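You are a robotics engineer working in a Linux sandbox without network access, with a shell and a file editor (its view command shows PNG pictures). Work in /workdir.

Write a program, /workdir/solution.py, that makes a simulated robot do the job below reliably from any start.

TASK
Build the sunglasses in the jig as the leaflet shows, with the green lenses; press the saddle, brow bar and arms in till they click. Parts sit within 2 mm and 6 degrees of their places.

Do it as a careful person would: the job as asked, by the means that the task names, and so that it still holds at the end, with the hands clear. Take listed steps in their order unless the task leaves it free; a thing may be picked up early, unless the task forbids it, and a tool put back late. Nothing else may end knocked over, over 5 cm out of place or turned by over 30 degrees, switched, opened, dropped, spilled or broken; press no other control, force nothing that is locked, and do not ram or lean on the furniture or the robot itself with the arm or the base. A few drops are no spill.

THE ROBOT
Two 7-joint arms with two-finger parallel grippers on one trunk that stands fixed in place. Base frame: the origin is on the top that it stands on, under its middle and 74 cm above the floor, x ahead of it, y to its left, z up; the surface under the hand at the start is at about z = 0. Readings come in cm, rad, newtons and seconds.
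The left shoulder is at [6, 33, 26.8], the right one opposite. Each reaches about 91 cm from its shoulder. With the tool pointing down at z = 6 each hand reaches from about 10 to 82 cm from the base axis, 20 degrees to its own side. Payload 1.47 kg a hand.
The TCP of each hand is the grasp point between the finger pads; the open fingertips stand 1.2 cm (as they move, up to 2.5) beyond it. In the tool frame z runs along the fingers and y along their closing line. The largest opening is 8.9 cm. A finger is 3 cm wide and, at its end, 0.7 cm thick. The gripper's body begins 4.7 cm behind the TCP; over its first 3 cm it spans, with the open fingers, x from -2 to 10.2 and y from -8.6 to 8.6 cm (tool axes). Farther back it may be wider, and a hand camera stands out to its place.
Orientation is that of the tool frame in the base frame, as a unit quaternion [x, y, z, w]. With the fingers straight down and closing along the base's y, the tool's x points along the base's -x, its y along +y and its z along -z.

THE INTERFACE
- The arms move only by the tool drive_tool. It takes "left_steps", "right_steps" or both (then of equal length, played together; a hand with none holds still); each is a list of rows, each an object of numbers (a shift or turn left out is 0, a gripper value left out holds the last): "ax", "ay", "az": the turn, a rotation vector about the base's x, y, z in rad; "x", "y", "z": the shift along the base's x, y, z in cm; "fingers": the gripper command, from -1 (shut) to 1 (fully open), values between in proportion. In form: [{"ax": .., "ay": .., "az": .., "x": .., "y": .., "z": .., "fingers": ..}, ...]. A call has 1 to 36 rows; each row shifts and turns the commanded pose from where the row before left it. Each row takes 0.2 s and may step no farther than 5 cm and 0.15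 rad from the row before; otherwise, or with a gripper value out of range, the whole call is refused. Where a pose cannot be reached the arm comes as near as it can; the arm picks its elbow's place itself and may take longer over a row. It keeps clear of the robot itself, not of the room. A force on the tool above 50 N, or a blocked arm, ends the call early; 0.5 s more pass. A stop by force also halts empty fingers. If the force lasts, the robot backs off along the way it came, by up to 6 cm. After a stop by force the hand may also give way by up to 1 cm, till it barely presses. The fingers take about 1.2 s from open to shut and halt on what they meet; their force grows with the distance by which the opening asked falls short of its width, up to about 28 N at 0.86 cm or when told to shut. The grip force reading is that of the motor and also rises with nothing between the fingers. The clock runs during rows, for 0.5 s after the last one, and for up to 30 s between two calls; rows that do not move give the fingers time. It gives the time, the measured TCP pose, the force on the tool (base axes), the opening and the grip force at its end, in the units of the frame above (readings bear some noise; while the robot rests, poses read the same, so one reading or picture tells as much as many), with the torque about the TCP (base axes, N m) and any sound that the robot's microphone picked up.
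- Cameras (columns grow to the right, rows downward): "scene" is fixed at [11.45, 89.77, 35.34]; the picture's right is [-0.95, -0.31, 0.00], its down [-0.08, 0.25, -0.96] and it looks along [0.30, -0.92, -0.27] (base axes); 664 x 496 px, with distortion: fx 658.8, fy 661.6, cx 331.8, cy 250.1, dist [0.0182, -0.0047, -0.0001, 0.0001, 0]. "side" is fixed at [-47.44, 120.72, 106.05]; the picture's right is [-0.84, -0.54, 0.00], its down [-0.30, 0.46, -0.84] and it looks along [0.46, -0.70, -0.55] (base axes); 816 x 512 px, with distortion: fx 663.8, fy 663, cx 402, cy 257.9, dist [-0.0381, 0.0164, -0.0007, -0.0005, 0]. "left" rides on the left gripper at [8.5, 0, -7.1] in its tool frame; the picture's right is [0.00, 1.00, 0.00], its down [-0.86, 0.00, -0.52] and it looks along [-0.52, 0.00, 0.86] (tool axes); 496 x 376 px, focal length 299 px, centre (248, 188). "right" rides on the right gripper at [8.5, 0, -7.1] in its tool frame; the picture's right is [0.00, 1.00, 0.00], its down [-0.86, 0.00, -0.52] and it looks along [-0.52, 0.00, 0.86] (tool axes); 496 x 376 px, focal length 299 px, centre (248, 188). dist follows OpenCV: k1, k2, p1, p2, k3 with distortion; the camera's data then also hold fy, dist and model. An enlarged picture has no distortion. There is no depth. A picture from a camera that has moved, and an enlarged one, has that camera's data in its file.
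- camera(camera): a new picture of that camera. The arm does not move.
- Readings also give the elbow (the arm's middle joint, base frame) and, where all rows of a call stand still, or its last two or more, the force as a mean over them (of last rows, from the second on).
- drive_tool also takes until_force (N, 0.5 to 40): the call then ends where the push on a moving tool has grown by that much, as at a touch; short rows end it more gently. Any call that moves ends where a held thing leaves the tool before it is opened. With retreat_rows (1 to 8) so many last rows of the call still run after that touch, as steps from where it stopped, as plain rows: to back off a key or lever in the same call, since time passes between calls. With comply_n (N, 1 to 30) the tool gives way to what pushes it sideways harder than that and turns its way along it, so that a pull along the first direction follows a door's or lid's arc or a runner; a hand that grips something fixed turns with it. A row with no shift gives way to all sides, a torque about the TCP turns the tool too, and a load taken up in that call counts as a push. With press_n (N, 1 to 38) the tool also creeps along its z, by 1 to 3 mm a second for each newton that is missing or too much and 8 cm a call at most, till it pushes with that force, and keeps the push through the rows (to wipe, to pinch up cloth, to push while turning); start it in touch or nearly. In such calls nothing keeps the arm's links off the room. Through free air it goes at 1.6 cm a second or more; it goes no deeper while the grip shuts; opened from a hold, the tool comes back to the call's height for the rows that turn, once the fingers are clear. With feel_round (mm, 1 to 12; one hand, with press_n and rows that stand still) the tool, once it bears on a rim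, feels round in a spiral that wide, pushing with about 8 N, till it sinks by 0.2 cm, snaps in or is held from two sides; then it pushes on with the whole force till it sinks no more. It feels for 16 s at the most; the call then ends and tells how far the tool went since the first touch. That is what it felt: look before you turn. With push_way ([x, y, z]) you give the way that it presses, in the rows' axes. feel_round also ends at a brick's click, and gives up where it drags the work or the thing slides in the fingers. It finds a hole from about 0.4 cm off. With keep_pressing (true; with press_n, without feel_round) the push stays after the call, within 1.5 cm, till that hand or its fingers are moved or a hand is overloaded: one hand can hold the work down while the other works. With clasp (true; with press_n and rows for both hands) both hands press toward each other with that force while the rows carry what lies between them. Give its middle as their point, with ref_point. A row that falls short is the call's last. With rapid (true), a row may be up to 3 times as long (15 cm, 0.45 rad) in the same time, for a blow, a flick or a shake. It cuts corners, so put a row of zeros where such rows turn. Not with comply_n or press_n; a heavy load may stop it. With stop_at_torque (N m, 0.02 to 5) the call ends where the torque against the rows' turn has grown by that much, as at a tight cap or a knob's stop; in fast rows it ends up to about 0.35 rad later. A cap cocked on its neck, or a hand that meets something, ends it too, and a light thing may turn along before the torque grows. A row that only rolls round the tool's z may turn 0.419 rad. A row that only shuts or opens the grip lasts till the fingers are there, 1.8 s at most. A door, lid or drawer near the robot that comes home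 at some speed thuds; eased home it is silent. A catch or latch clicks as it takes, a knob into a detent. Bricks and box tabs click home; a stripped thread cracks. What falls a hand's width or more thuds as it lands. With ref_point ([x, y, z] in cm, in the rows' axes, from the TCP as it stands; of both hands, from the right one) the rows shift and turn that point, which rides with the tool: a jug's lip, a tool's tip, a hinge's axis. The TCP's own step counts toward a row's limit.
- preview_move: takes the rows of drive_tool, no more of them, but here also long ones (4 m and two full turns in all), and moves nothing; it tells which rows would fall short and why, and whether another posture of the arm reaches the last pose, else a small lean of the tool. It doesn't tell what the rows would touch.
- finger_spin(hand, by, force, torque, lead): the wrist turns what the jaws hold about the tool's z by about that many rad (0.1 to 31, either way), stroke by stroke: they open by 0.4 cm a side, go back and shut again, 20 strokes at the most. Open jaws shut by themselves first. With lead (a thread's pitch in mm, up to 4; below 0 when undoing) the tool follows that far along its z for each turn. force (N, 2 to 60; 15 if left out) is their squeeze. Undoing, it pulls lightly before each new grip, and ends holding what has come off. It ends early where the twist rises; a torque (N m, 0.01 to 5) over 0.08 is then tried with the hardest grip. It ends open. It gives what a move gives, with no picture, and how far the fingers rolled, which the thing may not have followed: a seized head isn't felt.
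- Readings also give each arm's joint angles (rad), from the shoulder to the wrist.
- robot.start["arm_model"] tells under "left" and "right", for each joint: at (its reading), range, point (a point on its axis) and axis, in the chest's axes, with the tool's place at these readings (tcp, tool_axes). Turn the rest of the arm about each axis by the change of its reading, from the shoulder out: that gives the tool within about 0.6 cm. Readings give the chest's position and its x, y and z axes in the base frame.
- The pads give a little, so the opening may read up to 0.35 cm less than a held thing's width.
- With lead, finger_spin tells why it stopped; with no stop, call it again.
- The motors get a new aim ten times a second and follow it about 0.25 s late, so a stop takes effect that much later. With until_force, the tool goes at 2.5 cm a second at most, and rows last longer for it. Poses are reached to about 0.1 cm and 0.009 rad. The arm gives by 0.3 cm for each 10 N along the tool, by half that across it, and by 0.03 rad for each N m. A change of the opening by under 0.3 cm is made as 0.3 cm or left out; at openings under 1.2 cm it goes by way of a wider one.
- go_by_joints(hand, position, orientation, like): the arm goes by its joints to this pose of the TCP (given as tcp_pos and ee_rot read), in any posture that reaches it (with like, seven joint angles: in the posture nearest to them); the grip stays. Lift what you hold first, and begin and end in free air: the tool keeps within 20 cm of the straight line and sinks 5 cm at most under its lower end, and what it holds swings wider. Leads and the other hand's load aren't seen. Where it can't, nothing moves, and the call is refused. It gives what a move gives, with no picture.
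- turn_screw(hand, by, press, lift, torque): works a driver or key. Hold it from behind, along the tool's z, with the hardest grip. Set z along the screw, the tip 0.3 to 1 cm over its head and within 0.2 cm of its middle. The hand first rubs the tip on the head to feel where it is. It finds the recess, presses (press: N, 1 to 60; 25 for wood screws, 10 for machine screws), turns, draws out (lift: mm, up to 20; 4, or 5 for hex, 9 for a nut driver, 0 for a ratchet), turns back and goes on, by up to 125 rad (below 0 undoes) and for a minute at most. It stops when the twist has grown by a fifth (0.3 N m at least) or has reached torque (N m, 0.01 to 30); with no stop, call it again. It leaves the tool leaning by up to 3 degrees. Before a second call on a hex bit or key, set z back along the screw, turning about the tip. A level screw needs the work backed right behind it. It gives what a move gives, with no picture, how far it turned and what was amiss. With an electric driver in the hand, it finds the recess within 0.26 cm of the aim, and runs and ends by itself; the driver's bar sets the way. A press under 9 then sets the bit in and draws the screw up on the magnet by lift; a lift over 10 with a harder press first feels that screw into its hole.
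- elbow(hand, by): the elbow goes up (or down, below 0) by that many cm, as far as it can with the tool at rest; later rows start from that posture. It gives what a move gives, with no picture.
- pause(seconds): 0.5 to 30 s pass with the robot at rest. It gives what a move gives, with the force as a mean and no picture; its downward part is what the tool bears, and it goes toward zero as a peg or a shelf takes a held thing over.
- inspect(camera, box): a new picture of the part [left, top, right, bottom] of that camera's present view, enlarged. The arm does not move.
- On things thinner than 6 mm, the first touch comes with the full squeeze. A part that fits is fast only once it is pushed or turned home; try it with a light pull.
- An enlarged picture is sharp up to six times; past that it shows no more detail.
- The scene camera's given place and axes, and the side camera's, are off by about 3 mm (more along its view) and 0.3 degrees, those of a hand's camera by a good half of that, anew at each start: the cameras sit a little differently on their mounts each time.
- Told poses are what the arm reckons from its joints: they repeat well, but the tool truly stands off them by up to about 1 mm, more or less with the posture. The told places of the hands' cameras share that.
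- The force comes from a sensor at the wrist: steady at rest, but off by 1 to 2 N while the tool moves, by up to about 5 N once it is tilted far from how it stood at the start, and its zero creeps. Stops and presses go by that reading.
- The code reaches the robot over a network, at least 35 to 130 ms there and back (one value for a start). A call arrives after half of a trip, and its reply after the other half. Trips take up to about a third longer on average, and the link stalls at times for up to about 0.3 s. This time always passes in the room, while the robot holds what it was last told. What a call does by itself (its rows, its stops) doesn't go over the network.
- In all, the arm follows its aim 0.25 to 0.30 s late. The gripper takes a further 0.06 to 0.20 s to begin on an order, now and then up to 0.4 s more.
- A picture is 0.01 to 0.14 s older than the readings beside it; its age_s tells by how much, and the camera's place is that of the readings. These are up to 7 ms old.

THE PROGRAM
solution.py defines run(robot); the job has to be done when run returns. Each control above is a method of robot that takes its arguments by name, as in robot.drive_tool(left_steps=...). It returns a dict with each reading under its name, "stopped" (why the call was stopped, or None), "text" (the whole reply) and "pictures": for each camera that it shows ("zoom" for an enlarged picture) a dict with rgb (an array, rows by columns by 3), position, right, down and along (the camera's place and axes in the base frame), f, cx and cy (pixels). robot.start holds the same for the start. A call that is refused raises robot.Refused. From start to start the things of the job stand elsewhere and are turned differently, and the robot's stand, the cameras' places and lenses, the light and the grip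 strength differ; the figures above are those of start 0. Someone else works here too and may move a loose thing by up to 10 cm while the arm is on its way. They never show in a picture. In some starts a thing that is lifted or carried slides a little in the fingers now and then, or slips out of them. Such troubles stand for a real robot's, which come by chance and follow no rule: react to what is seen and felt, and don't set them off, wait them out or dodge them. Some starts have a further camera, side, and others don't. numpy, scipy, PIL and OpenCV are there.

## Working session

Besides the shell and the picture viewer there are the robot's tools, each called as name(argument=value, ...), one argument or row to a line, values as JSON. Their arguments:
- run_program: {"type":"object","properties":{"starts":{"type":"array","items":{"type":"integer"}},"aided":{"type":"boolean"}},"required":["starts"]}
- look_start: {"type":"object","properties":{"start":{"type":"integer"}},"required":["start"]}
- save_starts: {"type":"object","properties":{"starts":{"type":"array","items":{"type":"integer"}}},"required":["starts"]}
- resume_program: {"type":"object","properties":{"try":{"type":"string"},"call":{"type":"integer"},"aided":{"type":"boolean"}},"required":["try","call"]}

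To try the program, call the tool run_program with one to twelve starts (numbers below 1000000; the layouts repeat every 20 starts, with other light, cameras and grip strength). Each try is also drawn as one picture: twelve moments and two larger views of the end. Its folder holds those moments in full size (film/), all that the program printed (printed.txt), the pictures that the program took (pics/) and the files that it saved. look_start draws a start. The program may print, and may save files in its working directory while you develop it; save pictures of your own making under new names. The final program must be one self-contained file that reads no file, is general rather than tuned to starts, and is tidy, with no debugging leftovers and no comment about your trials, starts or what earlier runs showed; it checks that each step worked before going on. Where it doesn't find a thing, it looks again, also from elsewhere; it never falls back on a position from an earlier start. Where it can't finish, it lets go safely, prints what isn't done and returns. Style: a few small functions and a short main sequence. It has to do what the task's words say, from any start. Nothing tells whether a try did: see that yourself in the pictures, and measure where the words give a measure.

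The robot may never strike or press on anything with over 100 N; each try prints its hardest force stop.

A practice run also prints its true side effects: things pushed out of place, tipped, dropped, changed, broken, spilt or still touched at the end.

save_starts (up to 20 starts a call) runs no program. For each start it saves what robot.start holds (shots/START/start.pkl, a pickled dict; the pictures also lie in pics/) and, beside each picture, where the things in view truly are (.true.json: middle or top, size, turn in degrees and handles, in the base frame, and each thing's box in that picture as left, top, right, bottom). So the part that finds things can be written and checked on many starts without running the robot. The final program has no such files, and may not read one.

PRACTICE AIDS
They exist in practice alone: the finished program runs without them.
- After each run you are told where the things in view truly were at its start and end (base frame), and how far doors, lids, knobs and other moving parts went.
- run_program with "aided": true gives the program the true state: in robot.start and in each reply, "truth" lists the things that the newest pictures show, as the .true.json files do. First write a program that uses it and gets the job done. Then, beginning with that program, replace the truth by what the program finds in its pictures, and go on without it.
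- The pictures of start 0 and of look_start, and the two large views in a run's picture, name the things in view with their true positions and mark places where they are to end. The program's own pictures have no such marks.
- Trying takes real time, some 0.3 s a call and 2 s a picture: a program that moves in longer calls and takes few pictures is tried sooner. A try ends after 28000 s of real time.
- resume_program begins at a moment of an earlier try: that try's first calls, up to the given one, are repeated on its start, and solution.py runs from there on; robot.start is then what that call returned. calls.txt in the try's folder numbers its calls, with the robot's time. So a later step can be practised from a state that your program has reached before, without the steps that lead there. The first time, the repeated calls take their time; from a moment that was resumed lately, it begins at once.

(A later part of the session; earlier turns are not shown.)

View /workdir/v/all_scene.png

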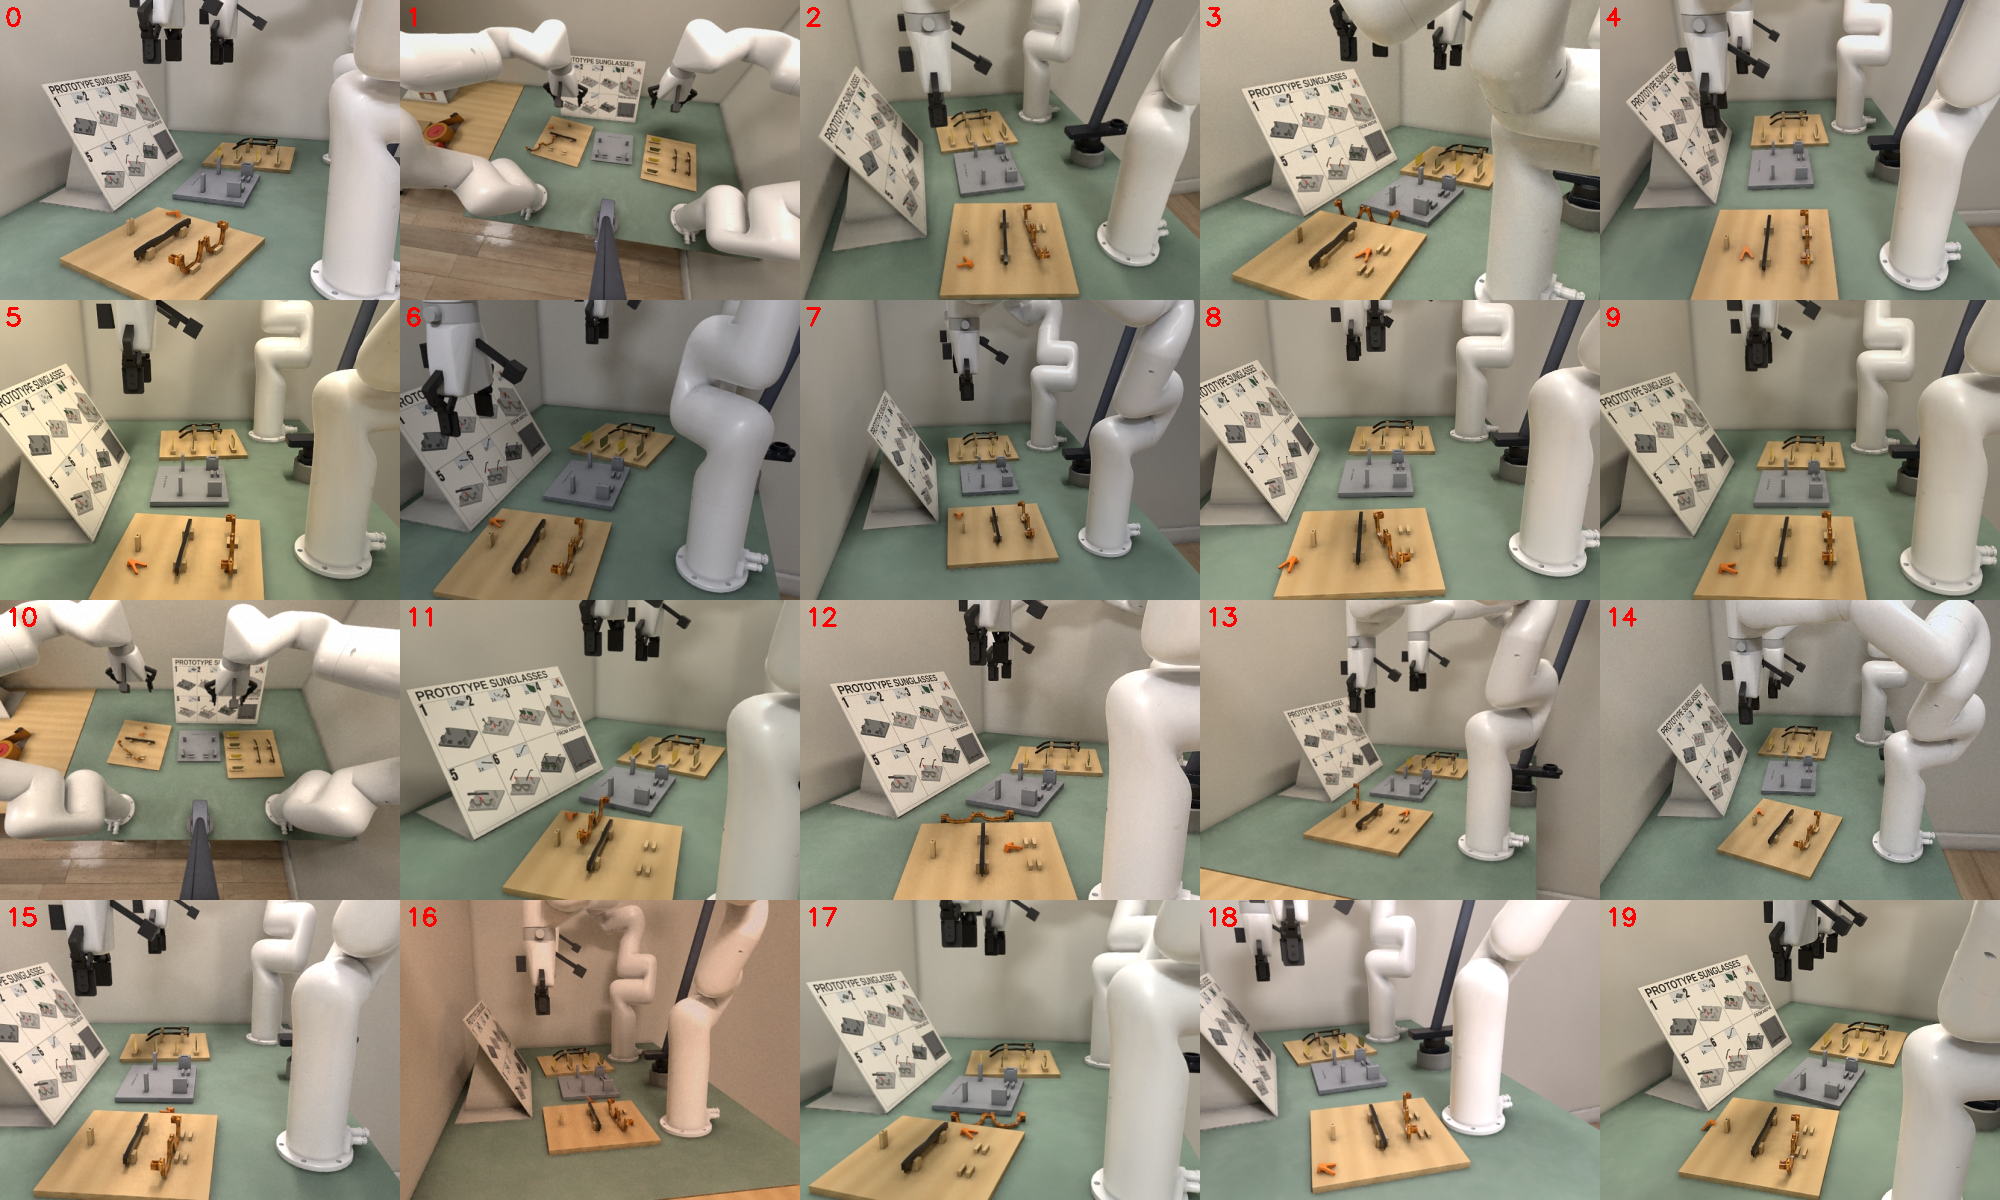

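View /workdir/v/all_left.png

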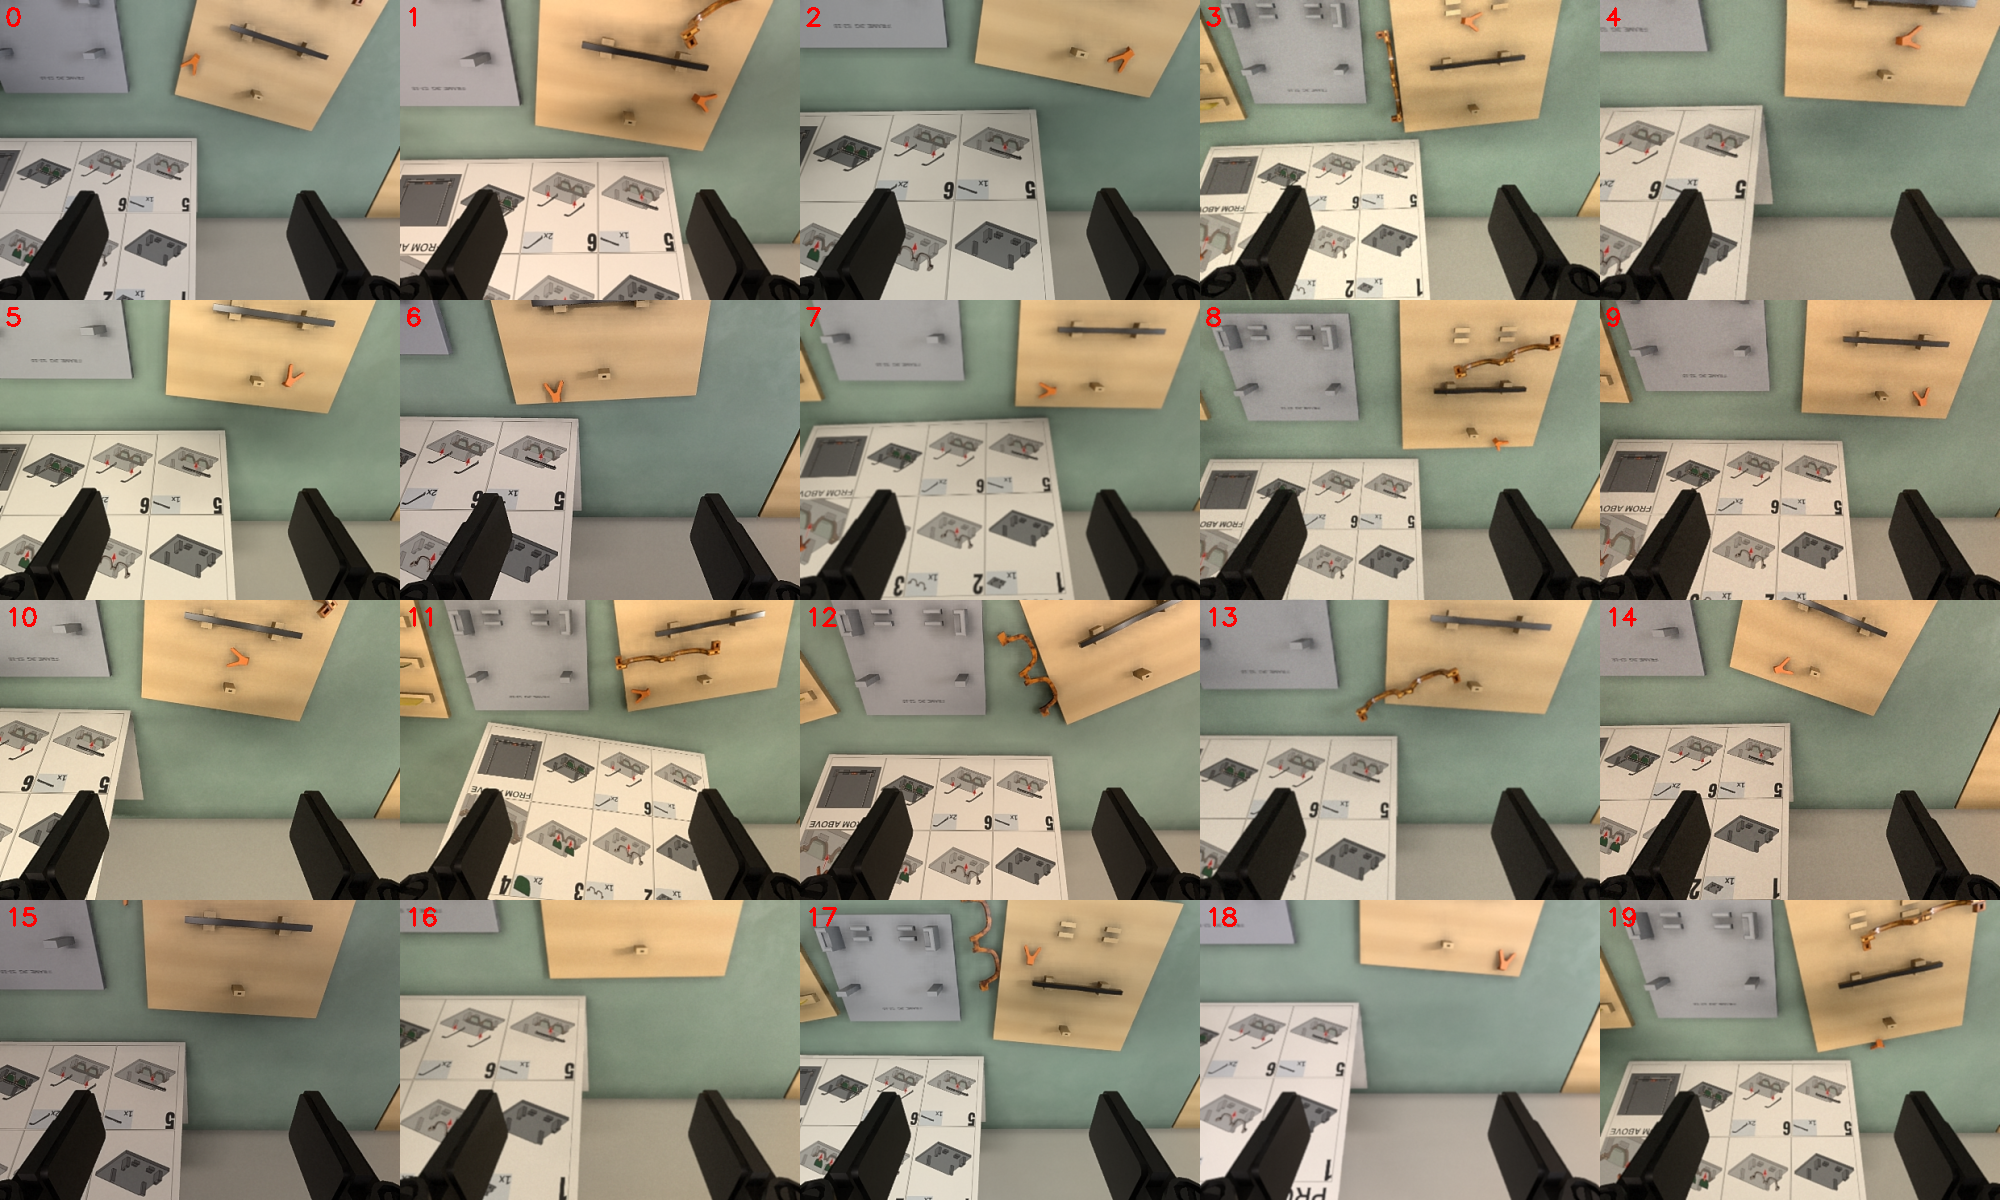

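```bash
cd /workdir; cat > tr.py <<'E'
import json,glob
def truth(s):
    T={}
    for f in glob.glob(f'/workdir/shots/{s%20}/pics/*.true.json'):
        for t in json.load(open(f))['things']:
            T[(t['name'],tuple(t['centre']))]=t
    return [T[k] for k in sorted(T)]
E
python -c "
from tr import *
for s in range(20):
    print(s,' | '.join(f\"{t['name'][:9]} {t['centre']} {t['yaw']:.0f} {t['tilt']}\" for t in truth(s) if t['name'][:7] in ('frame f','frame j','left su','right s','nose sa','sunglas')))
print(set(t['name'] for s in range(20) for t in truth(s)))
print(set((t['name'],tuple(t['size'])) for s in range(20) for t in truth(s)))
"
```

```text
0 frame fro [29.3, 35.3, 3.1] -106 0 | frame jig [35.9, 0.5, 2.9] -90 0 | left sung [36.0, 33.4, 2.1] -106 0 | nose sadd [39.6, 21.0, 1.5] -125 72 | right sun [33.3, -28.3, 2.1] -88 0 | sunglasse [62.9, 0.5, 13.3] -90 0
1 frame fro [31.7, 36.1, 3.1] -54 0 | frame jig [35.9, 0.5, 2.9] -90 0 | left sung [37.2, 26.5, 2.1] -100 0 | nose sadd [43.5, 34.8, 1.5] -19 72 | right sun [32.2, -27.6, 2.1] -97 0 | sunglasse [63.0, 11.0, 13.3] -89 0
2 frame fro [25.7, 29.4, 3.1] 88 0 | frame jig [30.9, 0.5, 2.9] -90 0 | left sung [31.4, 28.5, 2.1] -101 0 | nose sadd [40.6, 32.8, 1.5] -128 72 | right sun [31.2, -25.0, 2.1] -87 0 | sunglasse [58.0, 1.6, 13.3] -89 0
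3 frame fro [39.7, 24.9, 1.9] -172 0 | frame jig [35.9, 10.5, 2.9] -90 0 | left sung [36.5, 38.5, 2.1] -83 0 | nose sadd [31.3, 37.2, 1.5] -5 72 | right sun [36.1, -15.7, 2.1] -86 0 | sunglasse [62.7, 9.7, 13.3] -88 0
4 frame fro [26.5, 28.4, 3.1] -93 0 | frame jig [30.9, -4.5, 2.9] -90 0 | left sung [33.4, 28.0, 2.1] -93 0 | nose sadd [37.9, 29.8, 1.5] 9 72 | right sun [27.7, -30.8, 2.1] -90 0 | sunglasse [56.7, -9.3, 13.3] -89 0
5 frame fro [23.9, 34.7, 3.1] -97 0 | frame jig [30.9, 5.5, 2.9] -90 0 | left sung [30.8, 33.9, 2.1] -97 0 | nose sadd [39.0, 37.9, 1.5] 59 72 | right sun [28.3, -24.6, 2.1] -86 0 | sunglasse [57.7, 8.3, 13.3] -90 0
6 frame fro [30.9, 39.1, 3.1] -87 0 | frame jig [35.9, 10.5, 2.9] -90 0 | left sung [37.9, 39.5, 2.1] -87 0 | nose sadd [49.1, 33.5, 1.5] 99 72 | right sun [33.1, -16.5, 2.1] -103 0 | sunglasse [62.9, 15.1, 13.3] -91 0
7 frame fro [24.4, 26.6, 3.1] -91 0 | frame jig [30.9, -4.5, 2.9] -90 0 | left sung [31.4, 26.4, 2.1] -91 0 | nose sadd [40.8, 18.9, 1.5] -178 72 | right sun [30.6, -31.4, 2.1] -89 0 | sunglasse [56.6, -0.9, 13.3] -88 0
8 frame fro [32.9, 33.1, 3.1] 107 0 | frame jig [35.9, 0.5, 2.9] -90 0 | left sung [37.7, 30.6, 2.1] -89 0 | nose sadd [49.0, 36.6, 1.5] -37 69 | right sun [31.5, -29.0, 2.1] -91 0 | sunglasse [62.9, 0.5, 13.3] -90 0
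9 frame fro [24.3, 29.0, 3.1] -93 0 | frame jig [30.9, 0.5, 2.9] -90 0 | left sung [31.2, 28.7, 2.1] -93 0 | nose sadd [40.3, 35.1, 1.5] 106 72 | right sun [28.5, -25.0, 2.1] -92 0 | sunglasse [58.5, 2.1, 13.3] -90 0
10 frame fro [31.4, 32.5, 3.1] -130 0 | frame jig [35.9, 0.5, 2.9] -90 0 | left sung [37.1, 28.8, 2.1] -99 0 | nose sadd [41.8, 28.7, 1.5] 169 72 | right sun [32.1, -24.5, 2.1] -89 0 | sunglasse [59.1, -8.7, 13.3] -91 0
11 frame fro [34.6, 22.1, 3.1] 99 0 | frame jig [35.9, 0.5, 2.9] -90 0 | left sung [30.2, 27.6, 2.1] -80 0 | nose sadd [41.3, 19.5, 1.5] -157 72 | right sun [32.8, -26.6, 2.1] -93 0 | sunglasse [60.0, 10.9, 13.3] -100 0
12 frame fro [37.4, 17.9, 1.0] -148 93 | frame jig [35.9, 0.5, 2.9] -90 0 | left sung [29.7, 30.2, 2.1] -64 0 | nose sadd [26.6, 26.6, 1.5] 157 72 | right sun [35.4, -29.8, 2.1] -74 0 | sunglasse [62.6, 1.6, 13.3] -91 0
13 frame fro [44.4, 20.4, 3.1] -66 0 | frame jig [35.9, 0.5, 2.9] -90 0 | left sung [35.1, 30.6, 2.1] -94 0 | nose sadd [28.3, 23.7, 1.5] -18 72 | right sun [31.8, -26.9, 2.1] -92 0 | sunglasse [62.3, -2.0, 13.3] -90 0
14 frame fro [28.8, 32.8, 3.1] -109 0 | frame jig [35.9, 0.5, 2.9] -90 0 | left sung [35.4, 30.5, 2.1] -109 0 | nose sadd [43.0, 22.8, 1.5] 13 72 | right sun [35.6, -26.7, 2.1] -97 0 | sunglasse [62.9, 2.8, 13.3] -89 0
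15 frame fro [30.3, 37.8, 3.1] -96 0 | frame jig [35.9, 5.5, 2.9] -90 0 | left sung [35.5, 34.5, 2.1] -93 0 | nose sadd [32.4, 19.6, 0.6] 54 90 | right sun [37.4, -23.1, 2.1] -86 0 | sunglasse [62.9, 5.5, 13.3] -90 0
16 frame fro [22.3, 30.9, 3.1] 96 0 | frame jig [25.9, 0.5, 2.9] -90 0 | left sung [27.7, 28.8, 2.1] -89 0 | nose sadd [26.9, 14.7, 0.9] 18 110 | right sun [27.1, -26.6, 2.1] -84 0 | sunglasse [52.9, 0.5, 13.3] -90 0
17 frame fro [31.2, 14.9, 0.5] -170 69 | frame jig [35.9, 0.5, 2.9] -90 0 | left sung [37.3, 30.0, 2.1] -96 0 | nose sadd [33.1, 22.5, 1.5] 81 72 | right sun [33.3, -26.1, 2.1] -80 0 | sunglasse [62.0, -6.8, 13.3] -91 0
18 frame fro [19.9, 33.1, 3.1] 74 0 | frame jig [25.9, 0.5, 2.9] -90 0 | left sung [25.8, 33.4, 2.1] -95 0 | nose sadd [36.8, 41.7, 1.5] 78 72 | right sun [27.2, -25.6, 2.1] -82 0 | sunglasse [53.4, -2.0, 13.3] -90 0
19 frame fro [30.2, 29.3, 3.1] -71 0 | frame jig [35.9, 0.5, 2.9] -90 0 | left sung [36.4, 27.0, 2.1] -77 0 | nose sadd [49.8, 28.3, 0.9] -79 42 | right sun [34.3, -27.6, 2.1] -87 0 | sunglasse [63.3, 2.8, 13.3] -90 0
{'green lens', 'yellow lens', 'left sunglasses parts board', 'temple arm', 'frame front', 'brow bar', 'frame jig', 'right sunglasses parts board', 'sunglasses leaflet', 'nose saddle'}
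{('right sunglasses parts board', (25.0, 25.0, 4.2)), ('temple arm', (0.4, 13.6, 2.8)), ('brow bar', (14.6, 0.7, 1.9)), ('nose saddle', (2.6, 1.2, 2.7)), ('sunglasses leaflet', (42.0, 19.3, 26.5)), ('frame front', (14.6, 1.8, 3.8)), ('left sunglasses parts board', (25.0, 25.0, 4.1)), ('frame jig', (20.0, 17.0, 5.8)), ('yellow lens', (5.0, 0.2, 3.8)), ('green lens', (5.0, 0.2, 3.8))}
```

```bash
cd /workdir; cat > solution.py <<'E'
import numpy as np, pickle, os
from scipy.spatial.transform import Rotation as Rot
from PIL import Image

class R:
    pass

def run(robot):
    st = {'r': robot.start}
    print(os.getcwd())
    def pose(h):
        return np.array(st['r'][h+'_tcp_pos']), Rot.from_quat(st['r'][h+'_ee_rot'])
    def go(h, p, R):
        p0, R0 = pose(h)
        d = np.array(p)-p0; w = (R*R0.inv()).as_rotvec()
        n = int(max(1, np.ceil(np.linalg.norm(d)/4), np.ceil(np.linalg.norm(w)/0.14)))
        rows = [dict(x=d[0]/n,y=d[1]/n,z=d[2]/n,ax=w[0]/n,ay=w[1]/n,az=w[2]/n)]*n
        st['r'] = robot.drive_tool(**{h+'_steps': rows})
        print(st['r']['text'], list(st['r'].get('pictures',{})))
    D = Rot.from_quat([0,1,0,0])
    go('left', [40, 35, 32], D)
    go('right', [42, 0.5, 32], Rot.from_rotvec([0,-0.35,0])*D)
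    r = robot.camera(camera='right')
    print(r['text'])
    for i in range(2):
        for j in range(4):
            r = robot.inspect(camera='right', box=[60+j*95, 30+i*110, 60+j*95+120, 30+i*110+130])
    print(r['text'], {k:(v if k!='rgb' else v.shape) for k,v in r['pictures']['zoom'].items()})
E
```

```text
(no output)
```

run_program(
  starts=[0],
)

```text
start 0: the program ran to its end; ended at 4 s after 11 calls; force stops 0; side effects: none; picture: runs/002_start0/film.png
truly, at the start (base frame, cm): frame front middle [29.3, 35.3, 3.1], turned -106.0 degrees; green lens middle [24.2, -20.4, 3.4], turned -88.0 degrees; green lens middle [35.8, -20.0, 3.4], turned -88.0 degrees; nose saddle middle [39.6, 21.0, 1.5], turned -125.0 degrees; brow bar middle [36.5, 33.2, 2.9], turned -106.0 degrees; temple arm middle [33.2, -30.3, 3.2], turned -88.0 degrees; temple arm middle [33.4, -36.5, 3.2], turned -88.0 degrees; yellow lens middle [41.6, -19.9, 3.4], turned -88.0 degrees; yellow lens middle [30.0, -20.2, 3.4], turned -88.0 degrees; frame jig middle [35.9, 0.5, 2.9], turned -90.0 degrees; left sunglasses parts board middle [36.0, 33.4, 2.1], turned -106.0 degrees; sunglasses leaflet middle [62.9, 0.5, 13.3], turned -90.0 degrees; right sunglasses parts board middle [33.3, -28.3, 2.1], turned -88.0 degrees
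truly, at the end (base frame, cm): frame front middle [29.3, 35.3, 3.1], turned -106.0 degrees; green lens middle [24.2, -20.4, 3.4], turned -88.0 degrees; green lens middle [35.8, -20.0, 3.4], turned -88.0 degrees; nose saddle middle [39.6, 21.0, 1.5], turned -125.0 degrees; brow bar middle [36.5, 33.2, 2.9], turned -106.0 degrees; temple arm middle [33.2, -30.3, 3.2], turned -88.0 degrees; temple arm middle [33.4, -36.5, 3.2], turned -88.0 degrees; sunglasses leaflet middle [62.9, 0.5, 13.3], turned -90.0 degrees; frame jig middle [35.9, 0.5, 2.9], turned -90.0 degrees; left sunglasses parts board middle [36.0, 33.4, 2.1], turned -106.0 degrees; yellow lens middle [41.6, -19.9, 3.4], turned -88.0 degrees; yellow lens middle [30.0, -20.2, 3.4], turned -88.0 degrees; right sunglasses parts board middle [33.3, -28.3, 2.1], turned -88.0 degrees
/workdir/runs/002_start0
time: 1.6
left_tcp_pos: [40.03, 35.02, 32.03]
left_ee_rot: [-0.001, 1.0, -0.001, 0.0]
left_ft_force: [0.1, -0.1, -0.1]
left_wrist_torque: [0.01, 0.0, 0.0]
left_width: 8.87
left_grasp_force: 0.0
left_joint angles: [1.25, -0.904, -0.841, 2.173, -0.628, 1.651, -2.553]
left_elbow: [3.11, 53.98, 47.7]
right_tcp_pos: [38.11, -9.1, 30.82]
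right_ee_rot: [0.0, 1.0, 0.0, 0.0]
right_ft_force: [0.0, 0.0, 0.1]
right_wrist_torque: [0.0, 0.01, 0.0]
right_width: 8.87
right_grasp_force: 0.0
right_joint angles: [0.777, -0.271, -0.12, 2.087, -0.033, 1.323, -2.471]
right_elbow: [4.39, -35.4, 56.41]
left joints allow a turn about the tool's z of: [1.222, -6.283]
chest position: [-0.0, -0.0, 26.81]
chest axes: [[1.0, 0.0001, 0.0], [-0.0001, 1.0, 0.0], [0.0, 0.0, 1.0]] []
time: 2.9
left_tcp_pos: [40.03, 35.01, 32.03]
left_ee_rot: [-0.001, 1.0, 0.0, 0.0]
left_ft_force: [0.1, 0.0, -0.2]
left_wrist_torque: [-0.01, 0.02, 0.0]
left_width: 8.87
left_grasp_force: 0.0
left_joint angles: [1.25, -0.904, -0.841, 2.173, -0.628, 1.651, -2.553]
left_elbow: [3.11, 53.98, 47.7]
right_tcp_pos: [41.94, 0.49, 31.98]
right_ee_rot: [0.002, 0.985, -0.001, 0.171]
right_ft_force: [0.1, 0.5, -0.1]
right_wrist_torque: [-0.07, 0.0, -0.01]
right_width: 8.87
right_grasp_force: 0.1
right_joint angles: [0.808, -0.141, 0.047, 2.014, -0.291, 1.059, -2.166]
right_elbow: [6.5, -32.1, 56.6]
right joints allow a turn about the tool's z of: [5.236, -0.873]
chest position: [-0.0, -0.0, 26.81]
chest axes: [[1.0, 0.0, 0.0], [0.0, 1.0, 0.0], [0.0, 0.0, 1.0]] []
taken
2.89 times; it has an f, cx and cy of its own {'position': array([31.54,  0.49, 35.79]), 'right': array([ 2.6e-03,  1.0e+00, -6.0e-04]), 'down': array([ 0.6294, -0.0011,  0.777 ]), 'along': array([ 0.777 , -0.0025, -0.6294]), 'f': 864.1, 'cx': -206.1, 'cy': 138.8, 'age_s': 0.03, 'rgb': (376, 496, 3)}
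```

```bash
cd /workdir; ls -R runs/002_start0; cat runs/002_start0/calls.txt; python -c "
import cv2,glob,numpy as np
fs=sorted(glob.glob('runs/002_start0/pics/*zoom*.png'))
ims=[cv2.imread(f)[::-1,::-1] for f in fs][::-1]
cv2.imwrite('v/a.png',np.vstack([np.hstack(ims[:4]),np.hstack(ims[4:])]))
"
```

```text
runs/002_start0:
calls.txt
film
film.png
pics
printed.txt
solution.py

runs/002_start0/film:
00_0s.png
01_0s.png
02_0s.png
03_0s.png
04_0s.png
05_0s.png
06_4s.png
07_4s.png
08_4s.png
09_4s.png
10_4s.png
11_4s.png

runs/002_start0/pics:
000_left.json
000_left.png
000_right.json
000_right.png
000_scene.json
000_scene.png
000_side.json
000_side.png
003_right.json
003_right.png
004_zoom.json
004_zoom.png
005_zoom.json
005_zoom.png
006_zoom.json
006_zoom.png
007_zoom.json
007_zoom.png
008_zoom.json
008_zoom.png
009_zoom.json
009_zoom.png
010_zoom.json
010_zoom.png
011_zoom.json
011_zoom.png
1 1.6 s drive_tool
2 2.9 s drive_tool
3 3.0 s camera
4 3.1 s inspect
5 3.2 s inspect
6 3.3 s inspect
7 3.4 s inspect
8 3.5 s inspect
9 3.6 s inspect
10 3.8 s inspect
11 3.9 s inspect
```

View /workdir/v/a.png

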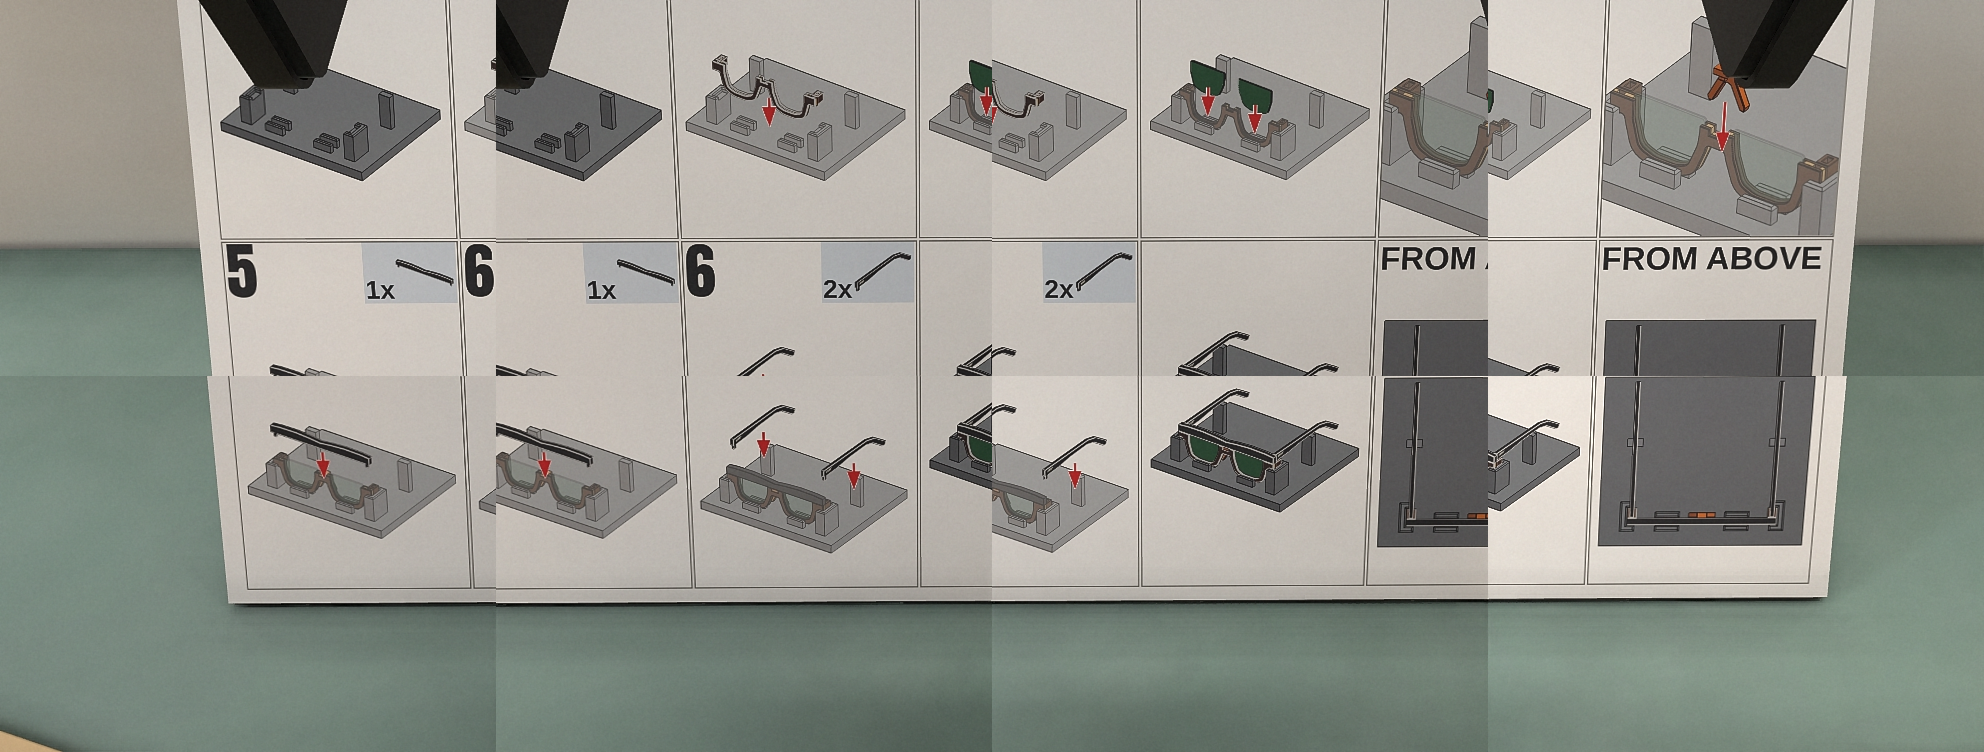

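```bash
cd /workdir; cat > dev.py <<'E'
import numpy as np, pickle, os, json
from scipy.spatial.transform import Rotation as Rot
CAM_P = np.array([8.5,0,-7.1])
a=np.arcsin(0.5185)
CAM_R = np.array([[0,1,0],[-np.cos(a),0,-np.sin(a)],[-np.sin(a),0,np.cos(a)]]).T   # cam axes in tool
DOWN = Rot.from_quat([0,1,0,0])
def rz(d): return Rot.from_euler('z',d,degrees=True)
def ry(d): return Rot.from_euler('y',d,degrees=True)
def rx(d): return Rot.from_euler('x',d,degrees=True)
class Bot:
    def __init__(s, robot):
        s.robot=robot; s.r=robot.start; s.n=0; s.log=[]
    def pose(s,h):
        return np.array(s.r[h+'_tcp_pos']), Rot.from_quat(s.r[h+'_ee_rot'])
    def go(s,h,p,R=None,fingers=None,step=4,**kw):
        p0,R0=s.pose(h)
        if R is None: R=R0
        d=np.array(p)-p0; w=(R*R0.inv()).as_rotvec()
        n=int(max(1,np.ceil(np.linalg.norm(d)/step),np.ceil(np.linalg.norm(w)/0.14)))
        row=dict(x=d[0]/n,y=d[1]/n,z=d[2]/n,ax=w[0]/n,ay=w[1]/n,az=w[2]/n)
        if fingers is not None: row['fingers']=fingers
        s.r=s.robot.drive_tool(**{h+'_steps':[row]*n},**kw)
        p1,R1=s.pose(h)
        e=np.linalg.norm(p1-p); er=(R1*R.inv()).magnitude()
        if e>0.3 or er>0.03 or s.r['stopped']: print('go',h,np.round(p,2),'err',round(e,2),round(er,3),s.r['stopped'])
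        return s.r
    def jgo(s,h,p,R,like=None):
        kw={} if like is None else dict(like=like)
        s.r=s.robot.go_by_joints(hand=h,position=[float(x) for x in p],orientation=[float(x) for x in R.as_quat()],**kw)
    def cam_pose(s,target,dist,yaw,pitch,off=0):
        """camera looks along heading yaw, pitch below the horizontal; off: target that many degrees above the picture's middle"""
        R=rz(yaw)*ry(pitch-off-(90-np.degrees(a)))*DOWN
        al=(rz(yaw)*ry(pitch)).apply([1,0,0])
        c=np.array(target)-dist*al
        return c-R.apply(CAM_P),R
    def zoom(s,h,target,width,name=None):
        p,R=s.pose(h)
        c=p+R.apply(CAM_P); M=R.as_matrix()@CAM_R
        q=M.T@(np.array(target)-c)
        u,v=248+298.8*q[0]/q[2],188+298.8*q[1]/q[2]
        w=298.8*width/q[2]/2; hh=w*376/496
        box=[max(0,u-w),max(0,v-hh),min(496,u+w),min(376,v+hh)]
        r=s.robot.inspect(camera=h,box=[int(round(b)) for b in box])
        pic=r['pictures']['zoom']
        s.save(pic,name,h,r.get('truth'))
        return pic
    def shot(s,h,name=None):
        r=s.robot.camera(camera=h); pic=r['pictures'][h]; s.save(pic,name,h,r.get('truth')); return pic
    def save(s,pic,name,h,truth=None):
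        import cv2
        if name:
            d=dict(pic); d['truth']=truth
            if h in('left','right'): d['tcp']=s.r[h+'_tcp_pos']; d['rot']=s.r[h+'_ee_rot']; d['width']=s.r[h+'_width']
            pickle.dump(d,open(name+'.pkl','wb')); cv2.imwrite(name+'.png',pic['rgb'][...,::-1])
E
cat > solution.py <<'E'
import sys; sys.path.insert(0,'/workdir')
from dev import *
def run(robot):
    b=Bot(robot)
    b.go('left',[40,35,32],DOWN)
    # leaflet
    for k,(y,z,x) in enumerate([(4.7,18,63.5),(-4.2,18,63.5),(-13.5,18,63.5)]):
        p,R=b.cam_pose([x,y,z],28,0,35,off=8)
        b.go('right',p,R); b.zoom('right',[x,y,z],12,f'L{k}')
    for k,(y,z,x) in enumerate([(14.5,6,56.5),(4.7,6,56.5),(-4.2,6,56.5),(-13.5,6,56.5)]):
        p,R=b.cam_pose([x,y,z],28,0,35,off=8)
        b.go('right',p,R); b.zoom('right',[x,y,z],11,f'L{k+3}')
    b.go('right',[35,-30,30],DOWN)
    for k,(yaw,pitch) in enumerate([(0,88),(0,50),(-50,45),(-90,45)]):
        t=[39.6,21,1.5]
        p,R=b.cam_pose(t,22,yaw,pitch,off=0 if pitch<80 else 20)
        b.go('left',p,R); b.zoom('left',t,6,f'S{k}')
    for k,(yaw,pitch) in enumerate([(-16,88),(-16,45),(-60,45),(-106,45)]):
        t=[29.3,35.3,3.1]
        p,R=b.cam_pose(t,24,yaw,pitch,off=0 if pitch<80 else 20)
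        b.go('left',p,R); b.zoom('left',t,17,f'F{k}')
        b.zoom('left',t,6,f'Fm{k}')
        b.zoom('left',np.array(t)+rz(-106).apply([6.5,0,1]),6,f'Fe{k}')
E
cat > mont.py <<'E'
import sys,cv2,numpy as np
def mont(out,cols,files,scale=1,flip=False):
    ims=[]
    for f in files:
        im=cv2.imread(f)
        if flip: im=im[::-1,::-1].copy()
        im=cv2.resize(im,None,fx=scale,fy=scale,interpolation=cv2.INTER_CUBIC if scale>1 else cv2.INTER_AREA)
        cv2.putText(im,f.split('/')[-1][:-4],(4,16),0,0.55,(0,0,255),2); ims.append(im)
    H=max(i.shape[0] for i in ims); W=max(i.shape[1] for i in ims)
    rows=(len(ims)+cols-1)//cols
    m=np.zeros((rows*H,cols*W,3),np.uint8)
    for k,i in enumerate(ims): m[k//cols*H:k//cols*H+i.shape[0],k%cols*W:k%cols*W+i.shape[1]]=i
    cv2.imwrite(out,m)
if __name__=='__main__':
    mont('/workdir/v/a.png',int(sys.argv[1]),sys.argv[4:],float(sys.argv[2]),sys.argv[3]=='f')
E
```

```text
(no output)
```

run_program(
  starts=[0],
  aided=true,
)

```text
start 0: the program ran to its end; ended at 28 s after 40 calls; force stops 0; side effects: none; picture: runs/003_start0/film.png
truly, at the start (base frame, cm): frame front middle [29.3, 35.3, 3.1], turned -106.0 degrees; green lens middle [24.2, -20.4, 3.4], turned -88.0 degrees; green lens middle [35.8, -20.0, 3.4], turned -88.0 degrees; nose saddle middle [39.6, 21.0, 1.5], turned -125.0 degrees; brow bar middle [36.5, 33.2, 2.9], turned -106.0 degrees; temple arm middle [33.2, -30.3, 3.2], turned -88.0 degrees; temple arm middle [33.4, -36.5, 3.2], turned -88.0 degrees; yellow lens middle [41.6, -19.9, 3.4], turned -88.0 degrees; yellow lens middle [30.0, -20.2, 3.4], turned -88.0 degrees; frame jig middle [35.9, 0.5, 2.9], turned -90.0 degrees; left sunglasses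 parts board middle [36.0, 33.4, 2.1], turned -106.0 degrees; sunglasses leaflet middle [62.9, 0.5, 13.3], turned -90.0 degrees; right sunglasses parts board middle [33.3, -28.3, 2.1], turned -88.0 degrees
truly, at the end (base frame, cm): frame front middle [29.3, 35.3, 3.1], turned -106.0 degrees; green lens middle [24.2, -20.4, 3.4], turned -88.0 degrees; green lens middle [35.8, -20.0, 3.4], turned -88.0 degrees; nose saddle middle [39.6, 21.0, 1.5], turned -125.0 degrees; brow bar middle [36.5, 33.2, 2.9], turned -106.0 degrees; temple arm middle [33.2, -30.3, 3.2], turned -88.0 degrees; temple arm middle [33.4, -36.5, 3.2], turned -88.0 degrees; left sunglasses parts board middle [36.0, 33.4, 2.1], turned -106.0 degrees; yellow lens middle [30.0, -20.2, 3.4], turned -88.0 degrees; yellow lens middle [41.6, -19.9, 3.4], turned -88.0 degrees; right sunglasses parts board middle [33.3, -28.3, 2.1], turned -88.0 degrees; frame jig middle [35.9, 0.5, 2.9], turned -90.0 degrees
go left [39.6  26.61 12.18] err 2.87 0.525 None
go left [25.79 41.38 15.2 ] err 4.78 0.705 None
go left [31.24 42.05 15.2 ] err 9.18 1.475 None
```

```bash
cd /workdir; python mont.py 4 1 f runs/003_start0/L?.png; cp v/a.png v/b.png;  python mont.py 4 1 f runs/003_start0/{S,F,Fm,Fe}?.png; python -c "
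import pickle; d=pickle.load(open('runs/003_start0/S0.pkl','rb')); print(d['truth'])"
```

```text
[{'name': 'frame front', 'centre': [29.3, 35.3, 3.1], 'size': [14.6, 1.8, 3.8], 'yaw': -106.0, 'tilt': 0, 'foot_top_z': [1.2, 5.0]}, {'name': 'green lens', 'centre': [24.2, -20.4, 3.4], 'size': [5.0, 0.2, 3.8], 'yaw': -88.0, 'tilt': 1, 'foot_top_z': [1.5, 5.3]}, {'name': 'green lens', 'centre': [35.8, -20.0, 3.4], 'size': [5.0, 0.2, 3.8], 'yaw': -88.0, 'tilt': 1, 'foot_top_z': [1.5, 5.3]}, {'name': 'nose saddle', 'centre': [39.6, 21.0, 1.5], 'size': [2.6, 1.2, 2.7], 'yaw': -125.0, 'tilt': 72, 'foot_top_z': [0.5, 2.5]}, {'name': 'brow bar', 'centre': [36.5, 33.2, 2.9], 'size': [14.6, 0.7, 1.9], 'yaw': -106.0, 'tilt': 0, 'foot_top_z': [1.9, 3.8]}, {'name': 'temple arm', 'centre': [33.2, -30.3, 3.2], 'size': [0.4, 13.6, 2.8], 'yaw': -88.0, 'tilt': 0, 'foot_top_z': [1.8, 4.6]}, {'name': 'temple arm', 'centre': [33.4, -36.5, 3.2], 'size': [0.4, 13.6, 2.8], 'yaw': -88.0, 'tilt': 0, 'foot_top_z': [1.8, 4.6]}, {'name': 'left sunglasses parts board', 'centre': [36.0, 33.4, 2.1], 'size': [25.0, 25.0, 4.1], 'yaw': -106.0, 'tilt': 0, 'foot_top_z': [0.0, 4.1]}, {'name': 'sunglasses leaflet', 'centre': [62.9, 0.5, 13.3], 'size': [42.0, 19.3, 26.5], 'yaw': -90.0, 'tilt': 0, 'foot_top_z': [0.0, 26.5]}, {'name': 'frame jig', 'centre': [35.9, 0.5, 2.9], 'size': [20.0, 17.0, 5.8], 'yaw': -90.0, 'tilt': 0, 'foot_top_z': [0.0, 5.8]}, {'name': 'yellow lens', 'centre': [30.0, -20.2, 3.4], 'size': [5.0, 0.2, 3.8], 'yaw': -88.0, 'tilt': 1, 'foot_top_z': [1.5, 5.3]}, {'name': 'yellow lens', 'centre': [41.6, -19.9, 3.4], 'size': [5.0, 0.2, 3.8], 'yaw': -88.0, 'tilt': 1, 'foot_top_z': [1.5, 5.3]}, {'name': 'right sunglasses parts board', 'centre': [33.3, -28.3, 2.1], 'size': [25.0, 25.0, 4.2], 'yaw':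 -88.0, 'tilt': 0, 'foot_top_z': [0.0, 4.2]}]
```

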